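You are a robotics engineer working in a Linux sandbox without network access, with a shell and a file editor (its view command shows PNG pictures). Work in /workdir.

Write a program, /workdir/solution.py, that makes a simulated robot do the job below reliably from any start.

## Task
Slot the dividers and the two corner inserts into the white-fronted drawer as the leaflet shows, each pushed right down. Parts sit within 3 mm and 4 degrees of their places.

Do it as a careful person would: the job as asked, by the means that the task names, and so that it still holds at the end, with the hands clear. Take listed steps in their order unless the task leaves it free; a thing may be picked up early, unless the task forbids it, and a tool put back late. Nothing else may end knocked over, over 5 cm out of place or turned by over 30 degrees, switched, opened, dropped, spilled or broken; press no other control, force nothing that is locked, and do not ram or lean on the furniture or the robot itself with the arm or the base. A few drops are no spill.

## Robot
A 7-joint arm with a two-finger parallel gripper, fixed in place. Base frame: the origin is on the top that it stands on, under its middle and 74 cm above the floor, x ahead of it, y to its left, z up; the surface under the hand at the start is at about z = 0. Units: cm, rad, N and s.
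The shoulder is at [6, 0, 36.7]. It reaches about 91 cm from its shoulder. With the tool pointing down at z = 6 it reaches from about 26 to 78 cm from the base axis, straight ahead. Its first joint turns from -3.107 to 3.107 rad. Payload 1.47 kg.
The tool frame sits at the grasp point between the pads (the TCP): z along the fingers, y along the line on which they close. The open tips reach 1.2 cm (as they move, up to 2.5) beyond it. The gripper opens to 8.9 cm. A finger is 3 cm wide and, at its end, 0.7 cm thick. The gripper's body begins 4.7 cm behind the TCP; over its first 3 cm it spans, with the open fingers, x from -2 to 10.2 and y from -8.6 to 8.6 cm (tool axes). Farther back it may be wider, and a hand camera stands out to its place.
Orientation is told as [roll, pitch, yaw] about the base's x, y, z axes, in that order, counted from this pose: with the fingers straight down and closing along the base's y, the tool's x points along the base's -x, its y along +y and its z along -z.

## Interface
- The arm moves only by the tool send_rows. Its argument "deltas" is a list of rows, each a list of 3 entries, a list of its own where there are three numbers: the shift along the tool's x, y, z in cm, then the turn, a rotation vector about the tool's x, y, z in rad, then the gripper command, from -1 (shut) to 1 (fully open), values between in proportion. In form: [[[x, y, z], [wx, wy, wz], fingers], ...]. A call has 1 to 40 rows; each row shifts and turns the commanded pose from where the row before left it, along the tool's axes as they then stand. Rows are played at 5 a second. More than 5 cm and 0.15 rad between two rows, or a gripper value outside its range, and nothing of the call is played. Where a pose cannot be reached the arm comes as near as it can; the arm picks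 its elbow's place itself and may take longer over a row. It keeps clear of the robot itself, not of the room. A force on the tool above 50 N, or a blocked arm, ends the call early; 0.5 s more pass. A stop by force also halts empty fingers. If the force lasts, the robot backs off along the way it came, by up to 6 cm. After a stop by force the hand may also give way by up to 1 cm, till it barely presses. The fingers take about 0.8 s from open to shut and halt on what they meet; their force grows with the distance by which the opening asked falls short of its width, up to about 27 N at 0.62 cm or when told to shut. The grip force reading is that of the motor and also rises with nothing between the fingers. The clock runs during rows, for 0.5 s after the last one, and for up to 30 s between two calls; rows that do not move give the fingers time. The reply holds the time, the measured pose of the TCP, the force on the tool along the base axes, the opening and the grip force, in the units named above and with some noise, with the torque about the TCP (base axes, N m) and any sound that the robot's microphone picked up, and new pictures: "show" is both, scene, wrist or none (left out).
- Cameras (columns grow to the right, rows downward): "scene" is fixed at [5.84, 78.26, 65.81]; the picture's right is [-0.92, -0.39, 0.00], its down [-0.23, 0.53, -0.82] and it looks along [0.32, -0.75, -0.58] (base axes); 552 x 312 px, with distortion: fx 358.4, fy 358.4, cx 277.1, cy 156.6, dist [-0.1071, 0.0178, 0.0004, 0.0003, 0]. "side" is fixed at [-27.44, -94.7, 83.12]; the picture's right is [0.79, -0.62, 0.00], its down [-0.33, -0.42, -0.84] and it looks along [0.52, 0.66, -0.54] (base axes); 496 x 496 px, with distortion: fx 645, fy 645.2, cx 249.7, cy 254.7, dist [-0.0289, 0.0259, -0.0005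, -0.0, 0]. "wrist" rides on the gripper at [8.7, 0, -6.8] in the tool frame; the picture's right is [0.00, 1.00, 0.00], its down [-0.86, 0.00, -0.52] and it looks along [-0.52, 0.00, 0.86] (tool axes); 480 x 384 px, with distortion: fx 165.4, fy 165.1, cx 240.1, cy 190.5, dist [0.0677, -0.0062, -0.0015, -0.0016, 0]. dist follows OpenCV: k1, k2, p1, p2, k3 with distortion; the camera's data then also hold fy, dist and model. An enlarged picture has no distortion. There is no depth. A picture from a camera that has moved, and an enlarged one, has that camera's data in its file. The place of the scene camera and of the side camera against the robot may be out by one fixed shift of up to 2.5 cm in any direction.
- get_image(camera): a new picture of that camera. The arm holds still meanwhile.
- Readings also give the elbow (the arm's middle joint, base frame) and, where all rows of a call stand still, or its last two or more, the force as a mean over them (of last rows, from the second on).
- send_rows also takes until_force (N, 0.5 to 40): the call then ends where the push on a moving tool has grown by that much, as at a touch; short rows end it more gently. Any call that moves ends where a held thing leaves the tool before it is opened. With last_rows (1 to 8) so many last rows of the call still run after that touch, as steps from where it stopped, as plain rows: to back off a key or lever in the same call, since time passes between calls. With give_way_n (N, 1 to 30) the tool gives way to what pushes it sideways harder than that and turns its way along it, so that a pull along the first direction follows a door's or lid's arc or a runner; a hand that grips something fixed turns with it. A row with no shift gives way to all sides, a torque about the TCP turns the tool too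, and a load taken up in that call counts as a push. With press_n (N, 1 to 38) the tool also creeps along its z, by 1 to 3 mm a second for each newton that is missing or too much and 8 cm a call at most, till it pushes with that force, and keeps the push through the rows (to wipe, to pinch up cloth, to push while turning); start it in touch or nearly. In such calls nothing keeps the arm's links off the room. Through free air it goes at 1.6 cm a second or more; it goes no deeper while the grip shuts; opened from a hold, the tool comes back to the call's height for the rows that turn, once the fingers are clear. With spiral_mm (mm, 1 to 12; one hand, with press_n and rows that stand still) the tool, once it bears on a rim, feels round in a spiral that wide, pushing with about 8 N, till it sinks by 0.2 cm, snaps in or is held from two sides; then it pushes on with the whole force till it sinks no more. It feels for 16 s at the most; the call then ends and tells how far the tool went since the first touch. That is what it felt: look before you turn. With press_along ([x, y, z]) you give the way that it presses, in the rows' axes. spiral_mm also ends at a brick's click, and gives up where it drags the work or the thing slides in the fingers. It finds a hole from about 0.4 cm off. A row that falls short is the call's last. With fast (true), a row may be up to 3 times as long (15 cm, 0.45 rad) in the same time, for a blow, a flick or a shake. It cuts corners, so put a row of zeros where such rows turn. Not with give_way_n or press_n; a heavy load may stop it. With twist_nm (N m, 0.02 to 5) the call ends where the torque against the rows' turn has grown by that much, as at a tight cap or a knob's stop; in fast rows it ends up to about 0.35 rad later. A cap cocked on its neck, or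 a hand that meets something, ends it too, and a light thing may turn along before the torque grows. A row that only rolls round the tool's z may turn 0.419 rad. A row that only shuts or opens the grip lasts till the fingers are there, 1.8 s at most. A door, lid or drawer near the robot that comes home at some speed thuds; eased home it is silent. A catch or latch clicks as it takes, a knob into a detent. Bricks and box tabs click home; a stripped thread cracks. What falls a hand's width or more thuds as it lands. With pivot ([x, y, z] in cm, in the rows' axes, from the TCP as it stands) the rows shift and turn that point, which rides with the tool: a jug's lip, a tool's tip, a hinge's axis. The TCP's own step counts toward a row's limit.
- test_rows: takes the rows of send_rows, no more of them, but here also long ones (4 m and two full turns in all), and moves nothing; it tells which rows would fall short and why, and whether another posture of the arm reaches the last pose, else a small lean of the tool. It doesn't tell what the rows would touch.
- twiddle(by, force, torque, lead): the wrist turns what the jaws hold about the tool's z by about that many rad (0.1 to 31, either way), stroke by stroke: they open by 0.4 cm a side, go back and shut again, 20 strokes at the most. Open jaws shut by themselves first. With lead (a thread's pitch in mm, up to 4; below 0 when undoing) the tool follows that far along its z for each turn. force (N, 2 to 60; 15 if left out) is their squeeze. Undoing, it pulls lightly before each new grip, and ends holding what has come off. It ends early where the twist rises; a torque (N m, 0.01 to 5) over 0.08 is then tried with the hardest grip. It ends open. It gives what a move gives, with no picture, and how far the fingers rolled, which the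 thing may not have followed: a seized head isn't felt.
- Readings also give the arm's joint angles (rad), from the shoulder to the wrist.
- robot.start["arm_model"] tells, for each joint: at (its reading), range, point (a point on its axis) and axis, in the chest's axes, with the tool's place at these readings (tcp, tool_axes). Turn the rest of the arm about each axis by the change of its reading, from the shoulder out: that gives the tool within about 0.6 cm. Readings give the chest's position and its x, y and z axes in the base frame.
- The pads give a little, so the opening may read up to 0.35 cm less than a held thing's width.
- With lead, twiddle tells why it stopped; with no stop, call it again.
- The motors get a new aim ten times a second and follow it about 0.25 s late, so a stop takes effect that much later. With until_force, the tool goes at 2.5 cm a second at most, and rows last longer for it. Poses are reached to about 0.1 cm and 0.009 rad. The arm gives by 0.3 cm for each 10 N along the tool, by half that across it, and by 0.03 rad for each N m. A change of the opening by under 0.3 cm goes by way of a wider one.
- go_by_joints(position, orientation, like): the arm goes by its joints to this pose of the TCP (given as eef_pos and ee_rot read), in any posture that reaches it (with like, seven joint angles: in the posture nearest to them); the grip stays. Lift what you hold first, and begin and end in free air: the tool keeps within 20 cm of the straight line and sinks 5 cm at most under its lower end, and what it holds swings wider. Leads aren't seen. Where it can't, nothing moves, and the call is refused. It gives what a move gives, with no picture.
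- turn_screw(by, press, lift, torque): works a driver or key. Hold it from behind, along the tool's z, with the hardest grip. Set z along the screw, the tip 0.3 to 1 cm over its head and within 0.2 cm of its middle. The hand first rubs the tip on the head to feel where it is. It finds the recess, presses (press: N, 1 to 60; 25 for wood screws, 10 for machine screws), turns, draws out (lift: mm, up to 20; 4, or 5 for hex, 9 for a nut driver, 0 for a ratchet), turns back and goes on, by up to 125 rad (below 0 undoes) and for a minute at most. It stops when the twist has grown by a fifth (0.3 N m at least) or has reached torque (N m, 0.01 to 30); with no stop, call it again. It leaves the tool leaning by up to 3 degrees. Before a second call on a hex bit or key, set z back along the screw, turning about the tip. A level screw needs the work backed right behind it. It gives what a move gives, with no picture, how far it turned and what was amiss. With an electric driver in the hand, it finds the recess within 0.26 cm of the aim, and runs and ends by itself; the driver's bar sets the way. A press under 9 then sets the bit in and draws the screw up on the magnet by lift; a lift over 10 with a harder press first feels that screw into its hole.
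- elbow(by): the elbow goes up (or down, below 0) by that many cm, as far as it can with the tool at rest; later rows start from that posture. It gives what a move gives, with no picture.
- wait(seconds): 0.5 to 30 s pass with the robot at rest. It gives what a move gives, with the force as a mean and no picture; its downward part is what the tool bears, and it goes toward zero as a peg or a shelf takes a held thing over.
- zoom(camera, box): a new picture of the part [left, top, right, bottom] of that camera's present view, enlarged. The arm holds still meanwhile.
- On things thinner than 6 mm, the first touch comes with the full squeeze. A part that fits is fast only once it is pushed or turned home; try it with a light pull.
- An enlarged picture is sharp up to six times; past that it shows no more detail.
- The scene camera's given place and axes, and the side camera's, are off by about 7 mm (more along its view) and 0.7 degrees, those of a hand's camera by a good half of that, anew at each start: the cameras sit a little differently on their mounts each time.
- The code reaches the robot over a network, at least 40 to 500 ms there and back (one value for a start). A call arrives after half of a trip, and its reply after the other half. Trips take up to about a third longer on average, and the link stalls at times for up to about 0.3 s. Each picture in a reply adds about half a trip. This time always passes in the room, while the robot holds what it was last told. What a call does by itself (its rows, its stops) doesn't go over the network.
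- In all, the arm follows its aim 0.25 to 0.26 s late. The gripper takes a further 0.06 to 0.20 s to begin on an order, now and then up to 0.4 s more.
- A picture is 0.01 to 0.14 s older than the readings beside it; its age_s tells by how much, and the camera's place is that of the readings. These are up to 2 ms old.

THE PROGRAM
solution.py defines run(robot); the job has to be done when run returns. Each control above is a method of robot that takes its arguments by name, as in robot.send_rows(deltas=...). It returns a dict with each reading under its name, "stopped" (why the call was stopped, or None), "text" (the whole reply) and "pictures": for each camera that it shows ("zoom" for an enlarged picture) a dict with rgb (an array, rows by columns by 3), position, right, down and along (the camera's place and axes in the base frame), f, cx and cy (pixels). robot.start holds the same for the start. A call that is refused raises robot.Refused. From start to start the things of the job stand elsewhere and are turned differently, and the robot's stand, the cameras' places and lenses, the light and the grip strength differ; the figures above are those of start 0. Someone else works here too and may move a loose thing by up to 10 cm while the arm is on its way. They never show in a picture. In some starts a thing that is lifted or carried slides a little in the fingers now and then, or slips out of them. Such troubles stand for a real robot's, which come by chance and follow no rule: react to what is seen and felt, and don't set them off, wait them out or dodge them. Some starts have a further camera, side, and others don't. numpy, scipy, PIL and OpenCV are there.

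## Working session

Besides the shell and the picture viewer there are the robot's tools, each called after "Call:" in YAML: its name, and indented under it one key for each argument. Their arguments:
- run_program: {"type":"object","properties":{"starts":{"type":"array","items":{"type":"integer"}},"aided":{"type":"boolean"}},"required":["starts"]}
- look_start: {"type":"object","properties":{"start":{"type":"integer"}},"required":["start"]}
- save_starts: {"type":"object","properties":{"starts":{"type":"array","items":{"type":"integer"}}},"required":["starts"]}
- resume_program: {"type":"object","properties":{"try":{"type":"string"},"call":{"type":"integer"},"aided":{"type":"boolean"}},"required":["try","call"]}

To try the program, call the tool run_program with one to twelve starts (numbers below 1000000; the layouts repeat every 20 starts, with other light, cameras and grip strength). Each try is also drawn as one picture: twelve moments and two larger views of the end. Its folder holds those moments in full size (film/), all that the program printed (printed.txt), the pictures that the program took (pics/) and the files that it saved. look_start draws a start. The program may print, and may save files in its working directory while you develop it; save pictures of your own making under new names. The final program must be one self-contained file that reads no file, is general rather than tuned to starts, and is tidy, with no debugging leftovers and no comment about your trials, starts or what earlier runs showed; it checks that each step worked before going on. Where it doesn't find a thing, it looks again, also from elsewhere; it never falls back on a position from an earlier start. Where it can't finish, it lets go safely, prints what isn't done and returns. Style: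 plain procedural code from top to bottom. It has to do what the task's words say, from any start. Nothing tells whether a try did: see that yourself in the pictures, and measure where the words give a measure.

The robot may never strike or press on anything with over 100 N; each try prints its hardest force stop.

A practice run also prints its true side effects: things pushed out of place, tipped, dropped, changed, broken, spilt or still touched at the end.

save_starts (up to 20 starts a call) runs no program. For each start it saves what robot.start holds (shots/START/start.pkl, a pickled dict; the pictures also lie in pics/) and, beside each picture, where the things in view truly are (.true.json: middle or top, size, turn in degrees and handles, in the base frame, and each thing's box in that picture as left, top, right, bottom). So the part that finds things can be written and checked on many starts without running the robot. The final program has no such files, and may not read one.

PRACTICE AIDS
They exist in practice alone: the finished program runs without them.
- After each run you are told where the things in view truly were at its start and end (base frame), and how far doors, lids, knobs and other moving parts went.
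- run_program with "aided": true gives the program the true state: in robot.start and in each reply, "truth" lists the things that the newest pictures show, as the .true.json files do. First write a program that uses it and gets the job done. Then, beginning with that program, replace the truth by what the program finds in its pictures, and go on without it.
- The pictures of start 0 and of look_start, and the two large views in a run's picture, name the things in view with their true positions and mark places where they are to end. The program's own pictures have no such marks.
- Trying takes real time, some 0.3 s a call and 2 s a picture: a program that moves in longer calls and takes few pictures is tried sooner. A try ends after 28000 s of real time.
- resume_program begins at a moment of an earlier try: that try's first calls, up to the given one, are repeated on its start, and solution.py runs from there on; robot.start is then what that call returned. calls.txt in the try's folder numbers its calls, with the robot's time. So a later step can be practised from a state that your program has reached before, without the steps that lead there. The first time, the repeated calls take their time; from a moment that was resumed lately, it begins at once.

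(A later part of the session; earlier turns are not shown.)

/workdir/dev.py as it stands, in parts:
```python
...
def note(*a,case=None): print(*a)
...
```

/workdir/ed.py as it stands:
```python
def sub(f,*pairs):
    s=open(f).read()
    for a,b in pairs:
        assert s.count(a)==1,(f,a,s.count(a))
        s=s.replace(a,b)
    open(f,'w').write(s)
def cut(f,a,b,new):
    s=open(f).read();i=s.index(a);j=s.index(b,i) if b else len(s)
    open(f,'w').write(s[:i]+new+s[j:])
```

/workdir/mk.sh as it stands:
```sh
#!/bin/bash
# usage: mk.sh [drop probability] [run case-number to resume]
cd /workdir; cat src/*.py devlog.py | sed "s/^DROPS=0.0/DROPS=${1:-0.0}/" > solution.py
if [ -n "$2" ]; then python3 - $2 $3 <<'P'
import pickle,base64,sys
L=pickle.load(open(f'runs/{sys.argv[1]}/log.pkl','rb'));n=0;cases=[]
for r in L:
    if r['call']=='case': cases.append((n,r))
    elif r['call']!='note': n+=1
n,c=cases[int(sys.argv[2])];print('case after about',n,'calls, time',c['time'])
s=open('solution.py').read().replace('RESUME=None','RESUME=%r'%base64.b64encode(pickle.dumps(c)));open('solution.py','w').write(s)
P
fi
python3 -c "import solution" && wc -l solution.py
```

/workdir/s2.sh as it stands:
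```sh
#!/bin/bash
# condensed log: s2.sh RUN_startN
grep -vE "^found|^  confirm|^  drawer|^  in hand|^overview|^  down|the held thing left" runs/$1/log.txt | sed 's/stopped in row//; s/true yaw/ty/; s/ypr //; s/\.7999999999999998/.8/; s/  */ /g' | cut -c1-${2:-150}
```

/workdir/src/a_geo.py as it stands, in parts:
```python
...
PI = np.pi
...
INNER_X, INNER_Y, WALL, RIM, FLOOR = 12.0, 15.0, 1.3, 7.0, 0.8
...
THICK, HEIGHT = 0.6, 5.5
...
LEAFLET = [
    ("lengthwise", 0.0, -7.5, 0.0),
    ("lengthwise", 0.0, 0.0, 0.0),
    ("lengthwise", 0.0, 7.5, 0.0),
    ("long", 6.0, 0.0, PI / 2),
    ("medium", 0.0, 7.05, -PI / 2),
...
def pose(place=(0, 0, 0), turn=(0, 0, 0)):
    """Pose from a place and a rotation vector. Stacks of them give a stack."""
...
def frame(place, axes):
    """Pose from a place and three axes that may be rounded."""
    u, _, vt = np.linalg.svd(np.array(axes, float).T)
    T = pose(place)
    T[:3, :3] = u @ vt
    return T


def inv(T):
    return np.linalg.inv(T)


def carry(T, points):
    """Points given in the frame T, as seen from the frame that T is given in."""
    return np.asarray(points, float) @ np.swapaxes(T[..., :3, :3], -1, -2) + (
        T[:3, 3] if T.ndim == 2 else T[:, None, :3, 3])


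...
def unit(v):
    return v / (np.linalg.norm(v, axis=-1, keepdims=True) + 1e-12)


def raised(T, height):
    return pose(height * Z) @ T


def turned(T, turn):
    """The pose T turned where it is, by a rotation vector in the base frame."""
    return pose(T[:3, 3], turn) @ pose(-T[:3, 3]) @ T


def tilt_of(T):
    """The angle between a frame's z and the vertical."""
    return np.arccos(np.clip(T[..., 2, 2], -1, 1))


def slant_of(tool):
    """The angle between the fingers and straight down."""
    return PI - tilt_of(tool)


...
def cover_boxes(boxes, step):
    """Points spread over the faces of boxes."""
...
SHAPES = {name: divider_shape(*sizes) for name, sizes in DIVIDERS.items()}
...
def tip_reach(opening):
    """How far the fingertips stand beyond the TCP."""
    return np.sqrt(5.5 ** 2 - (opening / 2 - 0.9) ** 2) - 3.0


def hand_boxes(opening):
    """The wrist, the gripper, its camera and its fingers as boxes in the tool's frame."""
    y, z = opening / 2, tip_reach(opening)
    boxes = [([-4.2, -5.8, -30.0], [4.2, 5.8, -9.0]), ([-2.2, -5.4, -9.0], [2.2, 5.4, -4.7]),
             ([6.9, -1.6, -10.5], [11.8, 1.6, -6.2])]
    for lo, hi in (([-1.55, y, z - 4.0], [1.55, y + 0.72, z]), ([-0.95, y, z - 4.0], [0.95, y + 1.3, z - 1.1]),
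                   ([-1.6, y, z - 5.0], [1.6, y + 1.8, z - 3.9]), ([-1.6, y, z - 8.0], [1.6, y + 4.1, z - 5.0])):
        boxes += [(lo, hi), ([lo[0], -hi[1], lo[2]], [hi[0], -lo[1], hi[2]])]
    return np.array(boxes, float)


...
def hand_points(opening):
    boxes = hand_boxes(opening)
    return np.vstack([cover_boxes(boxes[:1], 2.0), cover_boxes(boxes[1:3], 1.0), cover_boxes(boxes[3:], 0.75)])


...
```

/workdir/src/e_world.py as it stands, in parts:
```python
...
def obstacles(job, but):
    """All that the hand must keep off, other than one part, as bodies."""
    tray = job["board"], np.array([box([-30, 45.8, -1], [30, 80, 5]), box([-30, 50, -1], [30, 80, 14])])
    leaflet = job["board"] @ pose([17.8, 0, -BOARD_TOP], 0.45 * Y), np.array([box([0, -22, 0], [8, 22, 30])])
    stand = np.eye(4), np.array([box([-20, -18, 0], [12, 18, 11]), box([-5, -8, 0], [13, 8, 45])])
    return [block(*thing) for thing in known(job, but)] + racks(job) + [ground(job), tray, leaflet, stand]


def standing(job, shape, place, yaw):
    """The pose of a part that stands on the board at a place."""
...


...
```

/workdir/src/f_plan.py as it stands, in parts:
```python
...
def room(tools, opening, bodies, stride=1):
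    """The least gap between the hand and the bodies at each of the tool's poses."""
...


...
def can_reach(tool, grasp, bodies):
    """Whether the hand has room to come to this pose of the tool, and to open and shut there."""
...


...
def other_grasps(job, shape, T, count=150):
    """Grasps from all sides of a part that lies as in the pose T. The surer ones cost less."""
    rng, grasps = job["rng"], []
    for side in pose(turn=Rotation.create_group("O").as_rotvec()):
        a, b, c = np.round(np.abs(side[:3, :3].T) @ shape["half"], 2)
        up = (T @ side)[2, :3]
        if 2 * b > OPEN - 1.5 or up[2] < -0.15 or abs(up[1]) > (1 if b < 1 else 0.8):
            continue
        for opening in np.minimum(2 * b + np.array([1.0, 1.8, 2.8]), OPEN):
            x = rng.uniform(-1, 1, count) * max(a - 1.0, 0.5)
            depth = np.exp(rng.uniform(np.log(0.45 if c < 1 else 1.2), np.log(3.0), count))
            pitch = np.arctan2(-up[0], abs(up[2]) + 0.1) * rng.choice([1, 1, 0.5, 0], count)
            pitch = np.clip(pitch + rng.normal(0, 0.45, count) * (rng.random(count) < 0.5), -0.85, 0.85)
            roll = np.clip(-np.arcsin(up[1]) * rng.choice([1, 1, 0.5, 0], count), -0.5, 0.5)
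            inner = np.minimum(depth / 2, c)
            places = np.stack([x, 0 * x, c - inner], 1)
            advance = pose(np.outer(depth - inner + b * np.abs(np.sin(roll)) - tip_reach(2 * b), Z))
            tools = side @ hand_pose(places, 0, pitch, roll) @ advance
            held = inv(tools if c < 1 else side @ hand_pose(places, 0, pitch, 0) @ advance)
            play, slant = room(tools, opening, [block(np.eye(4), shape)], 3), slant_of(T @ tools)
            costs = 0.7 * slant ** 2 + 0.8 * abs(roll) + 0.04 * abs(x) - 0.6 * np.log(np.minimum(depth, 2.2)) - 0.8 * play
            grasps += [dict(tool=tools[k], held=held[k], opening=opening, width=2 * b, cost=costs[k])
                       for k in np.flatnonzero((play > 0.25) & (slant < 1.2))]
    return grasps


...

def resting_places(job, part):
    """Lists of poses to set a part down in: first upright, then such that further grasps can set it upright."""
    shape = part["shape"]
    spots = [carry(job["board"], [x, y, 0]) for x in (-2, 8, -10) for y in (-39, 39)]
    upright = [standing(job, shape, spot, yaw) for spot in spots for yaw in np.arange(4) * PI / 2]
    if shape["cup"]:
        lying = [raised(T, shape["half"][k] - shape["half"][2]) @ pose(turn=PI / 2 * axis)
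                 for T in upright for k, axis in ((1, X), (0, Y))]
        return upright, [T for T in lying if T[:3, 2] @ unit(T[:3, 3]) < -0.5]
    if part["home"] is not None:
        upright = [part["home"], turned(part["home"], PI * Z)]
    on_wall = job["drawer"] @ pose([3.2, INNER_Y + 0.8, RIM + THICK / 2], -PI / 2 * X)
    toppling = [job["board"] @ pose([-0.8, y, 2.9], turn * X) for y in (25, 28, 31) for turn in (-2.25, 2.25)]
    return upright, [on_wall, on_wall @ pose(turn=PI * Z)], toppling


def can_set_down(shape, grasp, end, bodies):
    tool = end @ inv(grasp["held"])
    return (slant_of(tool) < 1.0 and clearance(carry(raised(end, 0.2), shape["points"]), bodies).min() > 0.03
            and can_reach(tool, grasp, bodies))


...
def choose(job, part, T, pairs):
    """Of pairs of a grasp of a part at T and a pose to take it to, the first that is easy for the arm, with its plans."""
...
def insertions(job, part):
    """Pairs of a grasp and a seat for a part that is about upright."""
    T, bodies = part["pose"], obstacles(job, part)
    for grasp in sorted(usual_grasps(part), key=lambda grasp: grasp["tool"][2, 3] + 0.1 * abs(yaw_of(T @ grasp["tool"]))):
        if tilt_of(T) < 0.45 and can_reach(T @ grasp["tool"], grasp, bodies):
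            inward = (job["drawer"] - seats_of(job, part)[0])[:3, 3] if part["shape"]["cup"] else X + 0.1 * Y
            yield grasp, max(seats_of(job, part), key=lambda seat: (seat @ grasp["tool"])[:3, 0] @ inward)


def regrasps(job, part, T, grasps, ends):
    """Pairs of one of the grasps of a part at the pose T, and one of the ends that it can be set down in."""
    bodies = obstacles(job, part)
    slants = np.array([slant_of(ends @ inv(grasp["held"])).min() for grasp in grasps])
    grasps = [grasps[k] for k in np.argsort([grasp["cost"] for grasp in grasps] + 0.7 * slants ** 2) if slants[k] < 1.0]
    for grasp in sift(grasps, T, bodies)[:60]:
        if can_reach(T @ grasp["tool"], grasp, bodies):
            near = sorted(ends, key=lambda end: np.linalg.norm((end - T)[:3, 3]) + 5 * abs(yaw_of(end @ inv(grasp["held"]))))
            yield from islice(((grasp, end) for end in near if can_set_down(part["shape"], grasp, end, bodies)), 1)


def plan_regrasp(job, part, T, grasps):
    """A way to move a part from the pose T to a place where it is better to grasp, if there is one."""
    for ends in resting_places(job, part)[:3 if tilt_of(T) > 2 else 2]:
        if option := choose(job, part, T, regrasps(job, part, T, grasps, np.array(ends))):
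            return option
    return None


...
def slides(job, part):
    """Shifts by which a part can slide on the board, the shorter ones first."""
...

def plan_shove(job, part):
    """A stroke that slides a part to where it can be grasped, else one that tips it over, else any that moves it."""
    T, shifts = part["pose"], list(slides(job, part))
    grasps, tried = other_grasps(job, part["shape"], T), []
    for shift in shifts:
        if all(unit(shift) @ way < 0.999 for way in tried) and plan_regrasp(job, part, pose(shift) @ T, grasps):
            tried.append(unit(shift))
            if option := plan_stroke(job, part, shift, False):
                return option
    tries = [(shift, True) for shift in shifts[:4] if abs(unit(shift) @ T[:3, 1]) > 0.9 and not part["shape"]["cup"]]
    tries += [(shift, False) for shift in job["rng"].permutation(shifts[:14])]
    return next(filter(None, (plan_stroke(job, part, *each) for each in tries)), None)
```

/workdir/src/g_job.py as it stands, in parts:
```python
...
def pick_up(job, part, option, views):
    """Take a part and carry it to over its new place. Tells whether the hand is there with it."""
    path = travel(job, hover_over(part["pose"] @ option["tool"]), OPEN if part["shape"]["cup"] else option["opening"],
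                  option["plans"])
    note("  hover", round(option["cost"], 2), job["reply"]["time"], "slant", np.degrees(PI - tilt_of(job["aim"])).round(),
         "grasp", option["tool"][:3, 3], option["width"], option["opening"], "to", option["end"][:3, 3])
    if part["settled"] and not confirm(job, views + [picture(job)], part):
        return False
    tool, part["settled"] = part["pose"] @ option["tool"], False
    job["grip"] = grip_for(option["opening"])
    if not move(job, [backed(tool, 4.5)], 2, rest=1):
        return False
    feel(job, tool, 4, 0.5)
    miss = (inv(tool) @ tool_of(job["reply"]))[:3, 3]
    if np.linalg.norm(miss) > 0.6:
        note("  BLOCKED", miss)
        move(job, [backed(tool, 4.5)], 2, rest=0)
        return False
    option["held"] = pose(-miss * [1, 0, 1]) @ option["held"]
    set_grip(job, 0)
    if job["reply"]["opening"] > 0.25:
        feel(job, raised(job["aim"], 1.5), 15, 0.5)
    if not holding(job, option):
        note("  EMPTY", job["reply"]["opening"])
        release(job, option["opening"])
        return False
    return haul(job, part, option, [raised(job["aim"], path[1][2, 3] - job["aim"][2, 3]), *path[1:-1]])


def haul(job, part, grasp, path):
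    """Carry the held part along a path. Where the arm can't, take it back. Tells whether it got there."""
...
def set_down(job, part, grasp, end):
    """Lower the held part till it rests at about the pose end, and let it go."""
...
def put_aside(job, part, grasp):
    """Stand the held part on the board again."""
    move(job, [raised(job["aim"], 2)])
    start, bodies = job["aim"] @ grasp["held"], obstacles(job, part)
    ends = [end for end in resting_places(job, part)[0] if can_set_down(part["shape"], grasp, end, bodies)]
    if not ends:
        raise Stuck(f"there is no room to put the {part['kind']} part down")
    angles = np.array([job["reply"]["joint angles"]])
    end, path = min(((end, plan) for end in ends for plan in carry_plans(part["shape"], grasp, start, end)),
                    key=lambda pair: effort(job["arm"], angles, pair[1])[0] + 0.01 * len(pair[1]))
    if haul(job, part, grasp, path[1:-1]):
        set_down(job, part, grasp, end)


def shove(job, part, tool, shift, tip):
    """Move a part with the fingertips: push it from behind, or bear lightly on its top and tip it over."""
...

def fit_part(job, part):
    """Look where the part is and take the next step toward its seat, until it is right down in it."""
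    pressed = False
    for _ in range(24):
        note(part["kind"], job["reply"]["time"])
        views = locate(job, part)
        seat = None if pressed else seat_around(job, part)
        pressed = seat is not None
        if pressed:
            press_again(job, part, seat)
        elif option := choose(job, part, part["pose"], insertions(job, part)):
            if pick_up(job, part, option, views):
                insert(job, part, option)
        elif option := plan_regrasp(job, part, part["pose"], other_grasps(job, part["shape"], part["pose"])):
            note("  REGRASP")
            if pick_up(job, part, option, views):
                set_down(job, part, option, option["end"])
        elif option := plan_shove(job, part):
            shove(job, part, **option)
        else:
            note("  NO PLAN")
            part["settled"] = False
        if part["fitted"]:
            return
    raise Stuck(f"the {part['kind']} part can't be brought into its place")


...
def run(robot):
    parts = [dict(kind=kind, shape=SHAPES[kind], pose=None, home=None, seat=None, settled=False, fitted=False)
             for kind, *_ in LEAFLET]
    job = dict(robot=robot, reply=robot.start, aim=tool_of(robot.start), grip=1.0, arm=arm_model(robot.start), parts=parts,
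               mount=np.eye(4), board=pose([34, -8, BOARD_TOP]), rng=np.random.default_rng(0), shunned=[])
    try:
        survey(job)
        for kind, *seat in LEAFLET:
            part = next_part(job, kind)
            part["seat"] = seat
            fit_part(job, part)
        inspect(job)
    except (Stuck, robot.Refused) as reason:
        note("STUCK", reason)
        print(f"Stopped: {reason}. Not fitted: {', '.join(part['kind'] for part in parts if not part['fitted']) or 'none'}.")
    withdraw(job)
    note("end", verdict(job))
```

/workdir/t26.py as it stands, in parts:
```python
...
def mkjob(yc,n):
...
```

View /workdir/v/a.png

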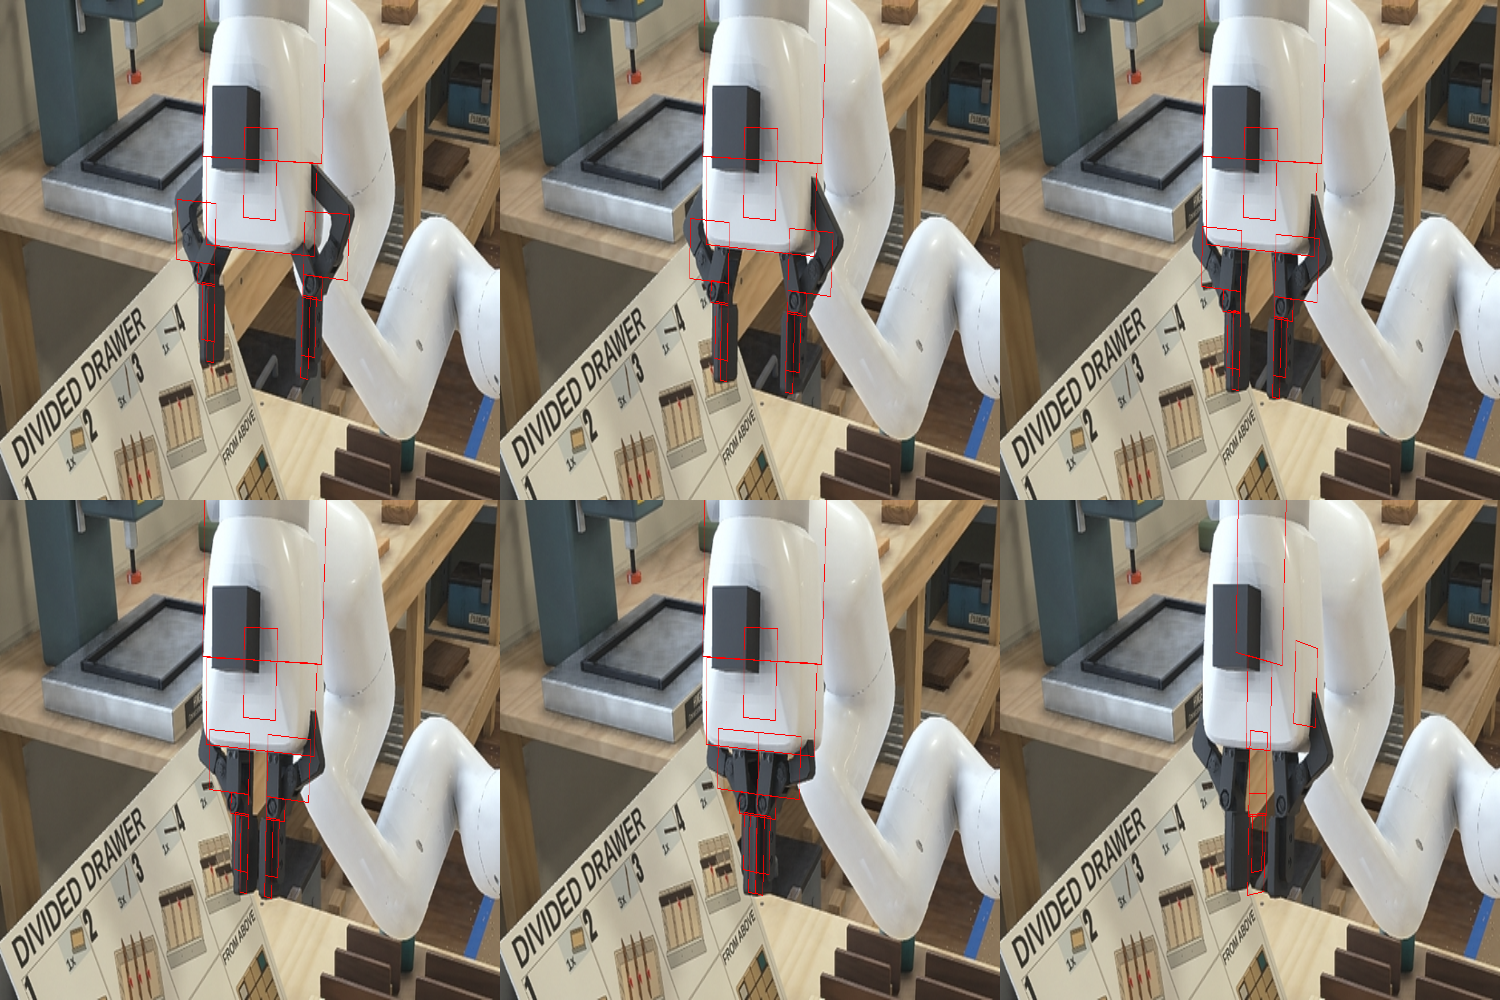

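```bash
cd /workdir && cp -r src old/src019 && cat ed.py && cat t26.py && python3 - <<'P'
from ed import *
sub('src/a_geo.py',
('''    """The wrist, the gripper, its camera and its fingers as boxes in the tool's frame."""
    y, z = opening / 2, tip_reach(opening)
    boxes = [([-4.2, -5.8, -30.0], [4.2, 5.8, -9.0]), ([-2.2, -5.4, -9.0], [2.2, 5.4, -4.7]),
             ([6.9, -1.6, -10.5], [11.8, 1.6, -6.2])]
''','''    """The wrist, the gripper, its camera, its knuckles and its fingers as boxes in the tool's frame."""
    y, z = opening / 2, tip_reach(opening)
    swing = 0.45 + np.arcsin((y - 0.9) / 5.5)
    out = 3.6 + 5.6 * np.sin(swing)
    boxes = [([-4.2, -5.8, -30.0], [4.2, 5.8, -9.0]), ([-2.2, -5.4, -9.0], [2.2, 5.4, -4.7]),
             ([6.9, -1.6, -10.5], [11.8, 1.6, -6.2]), ([-1.1, -out, -9.0], [1.1, out, 5.6 * np.cos(swing) - 8.6])]
'''),
('cover_boxes(boxes[1:3], 1.0), cover_boxes(boxes[3:], 0.75)','cover_boxes(boxes[1:4], 1.0), cover_boxes(boxes[4:], 0.75)'))
P
```

```text
def sub(f,*pairs):
    s=open(f).read()
    for a,b in pairs:
        assert s.count(a)==1,(f,a,s.count(a))
        s=s.replace(a,b)
    open(f,'w').write(s)
def cut(f,a,b,new):
    s=open(f).read();i=s.index(a);j=s.index(b,i) if b else len(s)
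    open(f,'w').write(s[:i]+new+s[j:])
from dev import *
s=pickle.load(open('shots/0/start.pkl','rb'))
def mkjob(yc,n):
    D=pose([34.3,yc,0.92])
    job=dict(reply=dict(s,**{'joint angles':[0,-0.5,0,2.6,0,0.6,0]}),aim=hand_pose([38,yc,17]),arm=arm_model(s),board=D,drawer=D,rng=np.random.default_rng(0),shunned=[],parts=[])
    homes=[(33.5,22.8),(33.5,28),(33.5,33.2),(33.5,-22.8),(26.7,-28),(26.7,-33.2),(44,-28),(44,-33.2),(42,-40),(44,39)]
    for k,((kind,*seat),(x,y)) in enumerate(zip(LEAFLET,homes)):
        sh=SHAPES[kind];T=standing(job,sh,[x,yc+y],0)
        p=dict(kind=kind,shape=sh,pose=T,home=T,seat=seat,fitted=k<n,settled=False);job['parts'].append(p)
        if k<n: p['pose']=seats_of(job,p)[0]
    return job,job['parts'][n]
def E(p,y,pi,r): return pose(p,Rotation.from_euler('ZYX',[y,pi,r],degrees=True).as_rotvec())
cases=[('lean wall',-8,4,E([30.4,-26.0,3.4],0,0,-31)),('flat perp',-8,6,E([48,-31,2.22],90,0,90)),('flat rails',-8,5,E([27,-36,2.22],80,0,-90)),
('long on grid',2,3,E([36,-4,7.55],85,0,90)),('on wall',2,0,None),('on wall',-18,3,None),('on wall',-8,7,None),('cup side',-13,8,E([40,-50,3.62],30,0,90)),('cup side2',2,9,E([40,41,4.32],30,90,0)),('cup down',-8,8,E([42,-47,4.02],30,0,180)),
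('lw rails',-3,1,E([33,21,2.22],5,0,90)),('lw near wall',-3,1,E([33,17,2.22],0,0,90)),('lw by wall',-3,0,E([33.7,14.2,3.68],0,0,0)),('lw lean wall',-3,0,E([33.6,14.95,3.46],0,0,30)),('lw flat by wall',-3,0,E([33.6,16.5,1.75],0,0,-79)),('lw wedged',-3,0,E([33.6,16.0,1.9],0,0,76)),('upside down',-3,4,E([28,-31,3.68],0,0,180)),('medium ramp',-8,5,E([28,-29,4.9],90,-28,90))]
if __name__=='__main__':
  for name,yc,n,T in cases:
    if len(sys.argv)>1 and sys.argv[1] not in name: continue
    job,part=mkjob(yc,n);part['pose']=T if T is not None else resting_places(job,part)[1][0];t0=time.time()
    print('==',name,part['kind'],'clear',clearance(carry(part['pose'],part['shape']['points']),obstacles(job,part)).min().round(2))
    o=choose(job,part,part['pose'],insertions(job,part)) or plan_regrasp(job,part,part['pose'],other_grasps(job,part['shape'],part['pose']))
    if o:
        t=part['pose']@o['tool'];e=o['end']@inv(o['held'])
        print('  grasp',o['tool'][:3,3].round(1),o['width'],o['opening'],'slant',np.degrees(PI-tilt_of(t)).round(),'tip',carry(t,[0,0,tip_reach(o['width'])]).round(2),'yaw',ypr(t)[0].round(),'-> end',o['end'][:3,3].round(1),ypr(o['end']).round(),'slant',np.degrees(PI-tilt_of(e)).round(),'cost',round(o['cost'],2),len(o['plans'][0]))
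    else:
        try:
            o=plan_shove(job,part);print('  shove',o and (o['tool'][:3,3].round(1),ypr(o['tool']).round(),o['shift'],o['tip']))
        except Stuck as e: print('  ',e)
    print('  time',round(time.time()-t0,1))
```

```bash
cd /workdir && python3 - <<'P'
from ed import *
cut('src/f_plan.py','def resting_places','def can_set_down','''def upright_places(job, part):
    """Poses in which a part stands ready to go into the drawer."""
    if part["home"] is not None and not part["shape"]["cup"]:
        return [part["home"], turned(part["home"], PI * Z)]
    spots = [carry(job["board"], [x, y, 0]) for x in (-2, 8, -10) for y in (-39, 39)]
    return [standing(job, part["shape"], spot, yaw) for spot in spots for yaw in np.arange(4) * PI / 2]


def resting_places(job, part):
    """Lists of poses to set a part down in: first upright, then such that further grasps can set it upright.

    Those are, for a cup, on its side, and for a divider, flat on a wall of the drawer or about to topple over.
    """
    shape, upright = part["shape"], upright_places(job, part)
    if shape["cup"]:
        lying = [raised(T, shape["half"][k] - shape["half"][2]) @ pose(turn=PI / 2 * axis)
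                 for T in upright for k, axis in ((1, X), (0, Y))]
        return upright, [T for T in lying if T[:3, 2] @ unit(T[:3, 3]) < -0.5]
    walls = ((3.2, INNER_Y + 0.7, 0), (3.2, -INNER_Y - 0.7, 0), (INNER_X + 0.65, 0, PI / 2))
    on_wall = [job["drawer"] @ pose([x, y, RIM + THICK / 2], (yaw + turn) * Z) @ pose(turn=PI / 2 * X)
               for x, y, yaw in walls for turn in (0, PI)]
    on_wall = [T @ pose(turn=turn * Z) for T in on_wall if any(regrasps(job, part, T, other_grasps(job, shape, T), upright))
               for turn in (0, PI)]
    toppling = [job["board"] @ pose([-0.8, y, 2.9], turn * X) for y in (25, 28, 31, -25, -28) for turn in (-2.25, 2.25)]
    return upright, on_wall, toppling


def missed(part, tool):
    """Whether the hand has twice failed to take the part from about this pose."""
    return sum(np.linalg.norm((tool - T)[:3, 3]) < 2.5 and tool[:3, 2] @ T[:3, 2] > 0.97 for T in part["misses"]) > 1


''')
sub('src/f_plan.py',
('if tilt_of(T) < 0.45 and can_reach(T @ grasp["tool"], grasp, bodies):','if tilt_of(T) < 0.45 and can_reach(T @ grasp["tool"], grasp, bodies) and not missed(part, T @ grasp["tool"]):'),
('''    bodies = obstacles(job, part)
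    slants = np.array([slant_of(ends @ inv(grasp["held"])).min() for grasp in grasps])
''','''    bodies, ends = obstacles(job, part), np.array(ends)
    grasps = [grasp for grasp in grasps if not missed(part, T @ grasp["tool"])]
    slants = np.array([slant_of(ends @ inv(grasp["held"])).min() for grasp in grasps])
'''),
('''def plan_regrasp(job, part, T, grasps):
    """A way to move a part from the pose T to a place where it is better to grasp, if there is one."""
    for ends in resting_places(job, part)[:3 if tilt_of(T) > 2 else 2]:
        if option := choose(job, part, T, regrasps(job, part, T, grasps, np.array(ends))):
''','''def plan_regrasp(job, part, T, grasps, places):
    """A way to move a part from the pose T to one of its resting places, if there is one."""
    for ends in filter(None, places[:3 if tilt_of(T) > 2 else 2]):
        if option := choose(job, part, T, regrasps(job, part, T, grasps, ends)):
'''),
('def plan_shove(job, part):','def plan_shove(job, part, grasps, places):'),
('''    T, shifts = part["pose"], list(slides(job, part))
    grasps, tried = other_grasps(job, part["shape"], T), []
''','''    T, shifts, tried = part["pose"], list(slides(job, part)), []
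'''),
('plan_regrasp(job, part, pose(shift) @ T, grasps):','plan_regrasp(job, part, pose(shift) @ T, grasps, places):'))
sub('src/g_job.py',
('''    tool, part["settled"] = part["pose"] @ option["tool"], False
''','''    tool, part["settled"] = part["pose"] @ option["tool"], False
    part["misses"].append(tool)
'''),
('''        return False
    return haul(job''','''        return False
    part["misses"].clear()
    return haul(job'''),
('ends = [end for end in resting_places(job, part)[0] if','ends = [end for end in upright_places(job, part) if'),
('''        elif option := plan_regrasp(job, part, part["pose"], other_grasps(job, part["shape"], part["pose"])):
            note("  REGRASP")
            if pick_up(job, part, option, views):
                set_down(job, part, option, option["end"])
        elif option := plan_shove(job, part):
            shove(job, part, **option)
        else:
            note("  NO PLAN")
            part["settled"] = False
''','''        else:
            rearrange(job, part, views)
'''),
('''def fit_part(job, part):''','''def rearrange(job, part, views):
    """Take one step toward standing up a part that can't go into the drawer as it lies."""
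    grasps, places = other_grasps(job, part["shape"], part["pose"]), resting_places(job, part)
    if option := plan_regrasp(job, part, part["pose"], grasps, places):
        note("  REGRASP")
        if pick_up(job, part, option, views):
            set_down(job, part, option, option["end"])
    elif option := plan_shove(job, part, grasps, places):
        shove(job, part, **option)
    else:
        note("  NO PLAN")
        part.update(settled=False, misses=[])


def fit_part(job, part):'''),
('''    parts = [dict(kind=kind, shape=SHAPES[kind], pose=None, home=None, seat=None, settled=False, fitted=False)
             for kind, *_ in LEAFLET]''','''    parts = [dict(kind=kind, shape=SHAPES[kind], pose=None, home=None, seat=None, settled=False, fitted=False, misses=[])
             for kind, *_ in LEAFLET]'''))
sub('t26.py',("settled=False)","settled=False,misses=[])"),
("part['pose']=T if T is not None else resting_places(job,part)[1][0];t0=time.time()","t0=time.time();P=resting_places(job,part);part['pose']=T if T is not None else P[1][0];G=other_grasps(job,part['shape'],part['pose'])"),
("plan_regrasp(job,part,part['pose'],other_grasps(job,part['shape'],part['pose']))","plan_regrasp(job,part,part['pose'],G,P)"),
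("plan_shove(job,part)","plan_shove(job,part,G,P)"),
(".min().round(2))\n",".min().round(2),[] if part['shape']['cup'] else [((inv(job['drawer'])@w)[:2,3].round().tolist(),w[:2,2].round().tolist()) for w in P[1][::2]],round(time.time()-t0,1))\n"))
P
cat dev.py; ./mk.sh; python3 t26.py
```

```text
import numpy as np,pickle,cv2,glob,os,time,sys
for f in sorted(glob.glob('/workdir/src/[a-z]_*.py')): exec(compile(open(f).read(),f,'exec'))
from mont import mont
np.set_printoptions(precision=3,suppress=True,linewidth=190)
def rgb_of(v): return v['image'].astype(np.uint8)
def canvas(v,scale=2): return cv2.resize(np.ascontiguousarray(rgb_of(v)[:,:,::-1]),None,fx=scale,fy=scale,interpolation=cv2.INTER_CUBIC)
def dots(im,uv,scale,col,r=12):
    for u in uv:
        if np.abs(u).max()<2000: cv2.circle(im,tuple(np.round(((u+0.5)*scale-0.5)*16).astype(int)),r,col,-1,cv2.LINE_AA,4)
def draw(im,v,shape,T,bodies=[],col=(0,255,0),scale=2):
    P=carry(T,shape['points']);uv,z=project(v,P);ok=(z>1)&in_sight(v,P,bodies+[(T,shape['boxes'])]);dots(im,uv[ok],scale,col)
def draw_boxes(im,v,T,boxes,col=(255,0,255),scale=2):
    for lo,hi in boxes:
        c=np.array([[a,b,d] for a in (lo[0],hi[0]) for b in (lo[1],hi[1]) for d in (lo[2],hi[2])])
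        for i in range(8):
            for k in (1,2,4):
                if not i&k:
                    uv,z=project(v,carry(T,np.linspace(c[i],c[i|k],25)));dots(im,uv[z>0.7],scale,col,9)
def things(r):
    t=r.get('truth') or [];return t['things'] if isinstance(t,dict) else t
def load(d): return pickle.load(open(f'/workdir/runs/{d}/survey.pkl','rb'))
def ypr(T): return np.degrees(Rotation.from_matrix(T[:3,:3]).as_euler('ZYX'))
KIND={'lengthwise divider':'lengthwise','long cross divider':'long','medium cross divider':'medium','short cross divider':'short'}
def true_parts(r,yc):
    out=[]
    for t in things(r):
        if t['name'] in KIND: out.append((KIND[t['name']],pose(t['centre'],np.radians(t['yaw'])*Z),t))
        if t['name']=='corner insert': out.append(('white' if t['centre'][1]>yc else 'teal',pose(t['centre'],np.radians(t['yaw'])*Z),t))
    return out
def load_log(d):
    L=pickle.load(open(f'/workdir/runs/{d}/log.pkl','rb'));out=[]
    for r in L:
        if r.get('pictures') and ('wrist' in r['pictures'] or 'zoom' in r['pictures']):
            p=dict(r['pictures'].get('wrist') or r['pictures']['zoom']);p['rgb']=cv2.imdecode(p['rgb'],1)
            v=make_view(p,r,np.eye(4));v['r']=r;v['time']=r['time'];out.append(v)
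    return L,out
def calib(V,n=9):
    rng=np.random.default_rng(0)
    D,sh=search_drawer(V[0],rng);D=pose([D[0,3],D[1,3],BOARD_TOP],turn_of(D)*Z)
    D,sh=fit_pose(V[:n],SHAPES['drawer'],D,[1,1,.3,0,0,.05],[],[12,8,5,3,2,1.5],[.5,.5,.5,.01,.01,.01])
    M=inv(V[0]['given'])@V[0]['camera']
    for v in V: v['camera']=v['given']@M
    return D,M
def note(*a,case=None): print(*a)
def terr(job,part,T): return 'at %s ypr %s'%(T[:3,3].round(1),ypr(T).round().astype(int))
def load_cal(d):
    L,V=load_log(d);f=f'/workdir/runs/{d}/cal.pkl'
    if not os.path.exists(f):
        D,M=calib(V);pickle.dump((D,M,maple_colour(V[0],D)),open(f,'wb'))
    D,M,maple=pickle.load(open(f,'rb'))
    for v in V: v['camera']=v['given']@M
    return L,V,D,maple
1661 solution.py
== lean wall medium clear -0.03 [([3.0, 16.0], [0.0, 1.0]), ([3.0, -16.0], [0.0, -1.0])] 3.6
  shove (array([ 20.9, -28.1,   4.2]), array([ 90., -13., 180.]), array([13.7,  0. ,  0. ]), False)
  time 10.7
== flat perp short clear -0.0 [([3.0, 16.0], [0.0, 1.0]), ([3.0, -16.0], [0.0, -1.0])] 4.1
  shove (array([ 52.7, -32. ,   3.4]), array([180.,   0., 158.]), array([-3.2,  0. ,  0. ]), False)
  time 9.4
== flat rails medium clear -0.0 [([3.0, 16.0], [0.0, 1.0]), ([3.0, -16.0], [0.0, -1.0])] 3.5
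  shove (array([ 21. , -38.4,   3.7]), array([180.,   0., 180.]), array([9.2, 0. , 0. ]), False)
  time 42.1
== long on grid long clear -0.55 [([3.0, 16.0], [0.0, -1.0]), ([3.0, 16.0], [0.0, 1.0]), ([3.0, -16.0], [0.0, -1.0]), ([3.0, -16.0], [0.0, 1.0]), ([13.0, 0.0], [-1.0, 0.0])] 3.0
  grasp [ 1.7 -0.2  0. ] 5.5 8.3 slant 0.0 tip [36.15 -2.33  5.14] yaw -95.0 -> end [ 37.5 -13.7   8.2] [180.   0.  90.] slant 0.0 cost 0.16 22
  time 4.7
== on wall lengthwise clear 0.0 [([3.0, 16.0], [0.0, -1.0]), ([3.0, -16.0], [0.0, -1.0]), ([3.0, -16.0], [0.0, 1.0])] 4.2
  grasp [0.6 0.6 2.9] 0.6 3.4 slant 61.0 tip [38.08 16.93  7.68] yaw 0.0 -> end [33.5 24.8  3.7] [0. 0. 0.] slant 0.0 cost 0.32 21
  time 5.3
== on wall long clear 0.0 [([3.0, 16.0], [0.0, -1.0]), ([3.0, 16.0], [0.0, 1.0]), ([3.0, -16.0], [0.0, -1.0]), ([3.0, -16.0], [0.0, 1.0]), ([13.0, 0.0], [-1.0, 0.0])] 3.8
  grasp [14.1  0.8  3.4] 0.6 2.4 slant 61.0 tip [51.68 -3.57  7.81] yaw 177.0 -> end [ 33.5 -40.8   3.7] [180.   0.   0.] slant 3.0 cost 0.48 45
  time 19.5
== on wall short clear 0.0 [([3.0, 16.0], [0.0, 1.0]), ([3.0, -16.0], [0.0, -1.0])] 4.2
  grasp [0.2 0.6 2.9] 0.6 3.4 slant 61.0 tip [37.31  8.47  7.68] yaw -180.0 -> end [ 44.  -41.2   3.7] [0. 0. 0.] slant 0.0 cost 0.21 49
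  time 7.2
== cup side teal clear -0.34 [] 0.5
  grasp [-0.   2.3  0. ] 6.8 8.9 slant 0.0 tip [ 40.   -50.     3.98] yaw -60.0 -> end [ 42.3 -52.    3.6] [180.   0.  90.] slant 0.0 cost 0.13 28
  time 5.2
== cup side2 white clear 0.0 [] 0.5
  grasp [-4.1  0.   0.4] 5.4 8.2 slant 34.0 tip [39.24 40.56  6.62] yaw 30.0 -> end [42.3 41.   4. ] [90.  0.  0.] slant 56.0 cost 0.64 21
  time 4.7
== cup down teal clear -0.0 [] 0.5
  grasp [-3.  -0.  -0.7] 5.4 8.2 slant 49.0 tip [ 40.81 -47.69   3.31] yaw 30.0 -> end [ 42.3 -47.    4.3] [180.  90.   0.] slant 41.0 cost 0.85 19
  time 9.8
== lw rails lengthwise clear -0.0 [([3.0, 16.0], [0.0, -1.0]), ([3.0, 16.0], [0.0, 1.0]), ([3.0, -16.0], [0.0, -1.0])] 5.3
  grasp [3.8 1.9 0. ] 5.5 7.3 slant 0.0 tip [36.78 21.33  1.95] yaw 5.0 -> end [37.5 12.7  8.2] [ 0.  0. 90.] slant 0.0 cost 0.08 9
  time 7.5
== lw near wall lengthwise clear -0.15 [([3.0, 16.0], [0.0, -1.0]), ([3.0, 16.0], [0.0, 1.0]), ([3.0, -16.0], [0.0, -1.0])] 6.3
  shove (array([19.4, 17. ,  4.3]), array([-90.,   0., 180.]), array([6.2, 0. , 0. ]), False)
  time 27.1
== lw by wall lengthwise clear 0.01 [([3.0, 16.0], [0.0, -1.0]), ([3.0, -16.0], [0.0, -1.0]), ([3.0, -16.0], [0.0, 1.0])] 6.8
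  shove (array([33.6, 14.8,  8.9]), array([ -0.,   0., 180.]), array([0., 4., 0.]), True)
  time 22.6
== lw lean wall lengthwise clear 0.01 [([3.0, 16.0], [0.0, -1.0]), ([3.0, -16.0], [0.0, -1.0]), ([3.0, -16.0], [0.0, 1.0])] 6.0
  shove (array([20. , 16.4,  5.3]), array([ 90.,   0., 180.]), array([6.2, 0. , 0. ]), False)
  time 11.9
== lw flat by wall lengthwise clear 0.01 [([3.0, 16.0], [0.0, -1.0]), ([3.0, -16.0], [0.0, -1.0]), ([3.0, -16.0], [0.0, 1.0])] 6.2
  shove (array([20. , 17.4,  4.4]), array([ 90.,   0., 180.]), array([6.2, 0. , 0. ]), False)
  time 15.3
== lw wedged lengthwise clear -0.14 [([3.0, 16.0], [0.0, -1.0]), ([3.0, -16.0], [0.0, -1.0]), ([3.0, -16.0], [0.0, 1.0])] 6.5
  shove (array([20. , 17.3,  4.2]), array([-90., -24., 180.]), array([6.2, 0. , 0. ]), False)
  time 16.4
== upside down medium clear 0.01 [([3.0, 16.0], [0.0, 1.0]), ([3.0, -16.0], [0.0, -1.0])] 4.7
  grasp [ 0.2 -0.  -2.7] 0.6 3.4 slant 0.0 tip [ 28.19 -31.     3.95] yaw 0.0 -> end [33.5 22.   3.8] [  0.   0. 129.] slant 51.0 cost 0.35 30
  time 11.2
== medium ramp medium clear -0.55 [([3.0, 16.0], [0.0, 1.0]), ([3.0, -16.0], [0.0, -1.0])] 8.6
  grasp [0.8 0.8 3.5] 0.6 3.4 slant 67.0 tip [ 29.33 -27.95   5.  ] yaw 86.0 -> end [ 26.7 -41.2   3.7] [0. 0. 0.] slant 4.0 cost 0.85 29
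  time 11.2<sys>:0: UserWarning: Gimbal lock detected. Setting third angle to zero since it is not possible to uniquely determine all angles.
```

```bash
cd /workdir && python3 - <<'P'
from ed import *
sub('src/f_plan.py',
('''        up = (T @ side)[2, :3]
''','''        up = np.clip((T @ side)[2, :3], -1, 1)
'''),
('''    on_wall = [T @ pose(turn=turn * Z) for T in on_wall if any(regrasps(job, part, T, other_grasps(job, shape, T), upright))
               for turn in (0, PI)]
''','''    onward = [next(regrasps(job, part, T, other_grasps(job, shape, T), upright), None) for T in on_wall]
    costs = [pair[0]["cost"] if pair else np.inf for pair in onward]
    on_wall = [T @ pose(turn=turn * Z) for T, cost in zip(on_wall, costs) if cost < min(costs) + 0.25 for turn in (0, PI)]
'''))
P
./mk.sh; python3 t26.py 'on wall' 2>&1 | cut -c1-220;python3 t26.py 'lw rails' 2>&1 | cut -c1-220; grep -n "210.8\|^ *10[0-4]" runs/019_start24/calls.txt | head -5; ./mk.sh 0 017_start24 1
```

```text
1662 solution.py
== on wall lengthwise clear 0.0 [([3.0, 16.0], [0.0, -1.0]), ([3.0, -16.0], [0.0, -1.0]), ([3.0, -16.0], [0.0, 1.0])] 10.7
  grasp [-0.5  0.7  3. ] 0.6 3.4 slant 61.0 tip [36.96 16.89  7.69] yaw 0.0 -> end [33.5 24.8  3.7] [0. 0. 0.] slant 0.0 cost 0.31 21
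  time 12.4
== on wall long clear 0.0 [([3.0, 16.0], [0.0, 1.0]), ([3.0, -16.0], [0.0, -1.0]), ([13.0, 0.0], [-1.0, 0.0])] 8.0
  grasp [-0.7  0.7  3. ] 0.6 3.4 slant 61.0 tip [38.18 -1.49  7.69] yaw -180.0 -> end [ 33.5 -40.8   3.7] [0. 0. 0.] slant 0.0 cost 0.23 45
  time 11.2
== on wall short clear 0.0 [([3.0, 16.0], [0.0, 1.0]), ([3.0, -16.0], [0.0, -1.0])] 7.8
  grasp [-0.2  0.7  3. ] 0.6 3.4 slant 61.0 tip [37.67  8.51  7.69] yaw -180.0 -> end [ 44.  -41.2   3.7] [0. 0. 0.] slant 0.0 cost 0.22 49
  time 12.1
== lw rails lengthwise clear -0.0 [([3.0, 16.0], [0.0, -1.0]), ([3.0, 16.0], [0.0, 1.0]), ([3.0, -16.0], [0.0, -1.0])] 10.7
  grasp [ 5.4  1.9 -0. ] 5.5 7.3 slant 0.0 tip [38.43 21.47  1.89] yaw 5.0 -> end [37.5 12.7  8.2] [ 0.  0. 90.] slant 0.0 cost 0.08 9
  time 13.8
100:100 212.8 s send_rows
101:101 213.0 s get_image
102:102 210.8 s zoom
103:103 211.9 s send_rows
104:104 214.1 s go_by_joints
case after about 102 calls, time 212.8
1662 solution.py
```

```bash
cd /workdir && cat > t39.py <<'P'
from t26 import *
for yc,n in ((2,0),(-13,0),(-8,4)):
    job,part=mkjob(yc,n);shape=part['shape'];up=upright_places(job,part)
    walls = ((3.2, INNER_Y + 0.7, 0), (3.2, -INNER_Y - 0.7, 0), (INNER_X + 0.65, 0, PI / 2))
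    for x,y,yaw in walls:
      for turn in (0,PI):
        T=job["drawer"] @ pose([x, y, RIM + THICK / 2], (yaw + turn) * Z) @ pose(turn=PI / 2 * X)
        p=next(regrasps(job, part, T, other_grasps(job, shape, T), up), None)
        print(n,x,y,T[:2,2].round(),p and (p[0]['tool'][:3,3].round(1),round(p[0]['cost'],2),p[0]['opening'],(T@p[0]['tool'])[:3,2].round(2),(T@p[0]['tool'])[:3,3].round(1),room([T@p[0]['tool']],p[0]['opening'],obstacles(job,part)).round(2)))
P
python3 t39.py
```

```text
0 3.2 15.7 [ 0. -1.] (array([-0.6,  0.6,  2.9]), np.float64(0.29), np.float64(3.4), array([ 0.  ,  0.88, -0.48]), array([36.9, 14.8,  8.9]), array([0.91]))
0 3.2 15.7 [0. 1.] None
0 3.2 -15.7 [ 0. -1.] (array([-0.4,  0.8,  3.4]), np.float64(0.36), np.float64(3.4), array([ 0.  ,  0.88, -0.48]), array([ 37.1, -17.1,   9. ]), array([0.35]))
0 3.2 -15.7 [0. 1.] (array([0.1, 0.7, 3.2]), np.float64(0.31), np.float64(3.4), array([-0.  , -0.88, -0.48]), array([ 37.4, -10.5,   8.9]), array([1.]))
0 12.65 0 [ 1. -0.] None
0 12.65 0 [-1.  0.] None
0 3.2 15.7 [ 0. -1.] (array([-0.6,  0.6,  2.9]), np.float64(0.29), np.float64(3.4), array([ 0.  ,  0.88, -0.48]), array([36.9, -0.2,  8.9]), array([0.91]))
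0 3.2 15.7 [0. 1.] None
0 3.2 -15.7 [ 0. -1.] (array([-0.4,  0.8,  3.4]), np.float64(0.36), np.float64(3.4), array([ 0.  ,  0.88, -0.48]), array([ 37.1, -32.1,   9. ]), array([0.35]))
0 3.2 -15.7 [0. 1.] (array([0.1, 0.7, 3.2]), np.float64(0.31), np.float64(3.4), array([-0.  , -0.88, -0.48]), array([ 37.4, -25.5,   8.9]), array([1.]))
0 12.65 0 [ 1. -0.] None
0 12.65 0 [-1.  0.] (array([0.6, 0.7, 3. ]), np.float64(0.3), np.float64(3.4), array([ 0.88, -0.  , -0.48]), array([ 44. , -13.6,   8.9]), array([1.]))
4 3.2 15.7 [ 0. -1.] None
4 3.2 15.7 [0. 1.] (array([0.1, 0.6, 2.9]), np.float64(0.27), np.float64(3.4), array([-0.  , -0.88, -0.48]), array([37.4, 10.6,  8.9]), array([1.]))
4 3.2 -15.7 [ 0. -1.] (array([-0.2,  0.6,  2.9]), np.float64(0.27), np.float64(3.4), array([ 0.  ,  0.88, -0.48]), array([ 37.3, -26.6,   8.8]), array([0.89]))
4 3.2 -15.7 [0. 1.] None
4 12.65 0 [ 1. -0.] None
4 12.65 0 [-1.  0.] (array([4.7, 0.7, 3.3]), np.float64(0.88), np.float64(2.4), array([ 0.88, -0.  , -0.48]), array([ 43.6, -12.7,   9. ]), array([0.04]))
```

Call:
resume_program:
  try: "017_start24"
  call: 102
  aided: true

```text
start 24: the program ran to its end; ended at 703 s after 195 calls; force stops 0; side effects: none; picture: runs/021_start24/film.png
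truly, at the start (base frame, cm): lengthwise divider middle [33.5, 19.8, 3.7], turned 0.0 degrees; lengthwise divider middle [33.5, 25.0, 3.7], turned 0.0 degrees; lengthwise divider middle [33.5, 30.2, 3.7], turned 0.0 degrees; long cross divider middle [33.5, -25.8, 3.7], turned 0.0 degrees; medium cross divider middle [26.7, -31.0, 3.7], turned 0.0 degrees; medium cross divider middle [26.7, -36.2, 3.7], turned 0.0 degrees; short cross divider middle [44.0, -31.0, 3.7], turned 0.0 degrees; short cross divider middle [44.0, -36.2, 3.7], turned 0.0 degrees; corner insert middle [38.5, 37.2, 4.0], turned 0.0 degrees; corner insert middle [38.5, -43.2, 4.0], turned 0.0 degrees; maple drawer box middle [33.5, -3.0, 5.0], turned -90.0 degrees; drawer job board middle [33.5, -3.0, 1.0], turned -90.0 degrees; drawer leaflet middle [61.8, -3.0, 13.3], turned -90.0 degrees
truly, at the end (base frame, cm): lengthwise divider middle [34.4, -10.5, 4.5], turned 0.0 degrees; lengthwise divider middle [33.5, 25.0, 3.7], turned 0.0 degrees; lengthwise divider middle [33.5, 30.2, 3.7], turned 0.0 degrees; long cross divider middle [33.5, -25.8, 3.7], turned 0.0 degrees; medium cross divider middle [26.7, -31.0, 3.7], turned 0.0 degrees; medium cross divider middle [26.7, -36.2, 3.7], turned 0.0 degrees; short cross divider middle [44.0, -31.0, 3.7], turned 0.0 degrees; short cross divider middle [44.0, -36.2, 3.7], turned 0.0 degrees; corner insert middle [38.5, 37.2, 4.0], turned 0.0 degrees; corner insert middle [38.5, -43.2, 4.0], turned 0.0 degrees; maple drawer box middle [33.5, -3.0, 5.0], turned -90.0 degrees; drawer job board middle [33.5, -3.0, 1.0], turned -90.0 degrees; drawer leaflet middle [62.4, -3.1, 13.3], turned -91.0 degrees
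Stopped: resumed part done. Not fitted: lengthwise, lengthwise, long, medium, medium, short, short, teal, white.
```

```bash
cd /workdir && ./s2.sh 021_start24 170 | grep -v refused | head -40; ./mk.sh
```

```text
lengthwise 210.8
 search 0 0.79 0.74 at [33.8 14.1 3.7] [-180 0 0] err [ 0.02 -0.01 -0.02] ty 0 tilt 0 246.1
 SHOVE tip [33.29 14.75 8.86] 0.0 [-0. 4. 0.]
 shoved [ 0.03 4.05 -1.39] [-0.4, 0.5, -0.3]
lengthwise 301.6
 search 0 1.16 0.82 at [33.8 16.9 1.9] [ 0 0 -76] err [0.04 0. 0.09] ty 0 tilt 76 334.5
 SHOVE push [20.28 17.21 4.4 ] 0.0 [7.7 0. 0. ]
 shoved [7.3 0. 0. ] [-0.5, 0.9, -1.1]
lengthwise 385.8
 search 0 1.04 0.81 at [41. 16.2 1.8] [ 0 0 -77] err [ 0.04 -0.07 0.14] ty 0 tilt 78 414.0
 REGRASP
 hover 0.45 456.4 slant 6.0 grasp [ 9.01 -1.69 0.18] 5.5 7.3 to [37.55 12.67 8.23]
 set down 0.11 5.52
lengthwise 483.0
 search 0 0.69 0.77 at [37.6 12.7 8.3] [ 0 0 90] err [ 0.02 -0.04 0.09] ty 180 tilt 90 517.5
 REGRASP
 hover 0.28 557.6 slant 62.0 grasp [-0.55 0.69 3.12] 0.6 3.4 to [33.53 19.78 3.68]
 set down 0.54 0.59
lengthwise 594.3
 search 0 0.73 0.82 at [33.6 19.7 3.7] [-180 0 -1] err [-0. 0.01 0.03] ty 0 tilt 0 626.2
 hover 0.11 658.6 slant 1.0 grasp [0. 0. 2.05] 0.6 1.8 to [ 34.35 -10.53 4.48]
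 entry 0 2.5 1.77 [0.01, 0.01, -0.01]
 pressed -0.02 690.1
STUCK resumed part done
VERDICT [('lengthwise', (array([ 0.07, -7.46, 0.02]), 0)), ('lengthwise', (array([ 0.07, -14.96, 0.02]), 0)), ('long', (array([ -6.83, -22.76, -0.78]), 0)), ('medium', (a
end None
1662 solution.py
```

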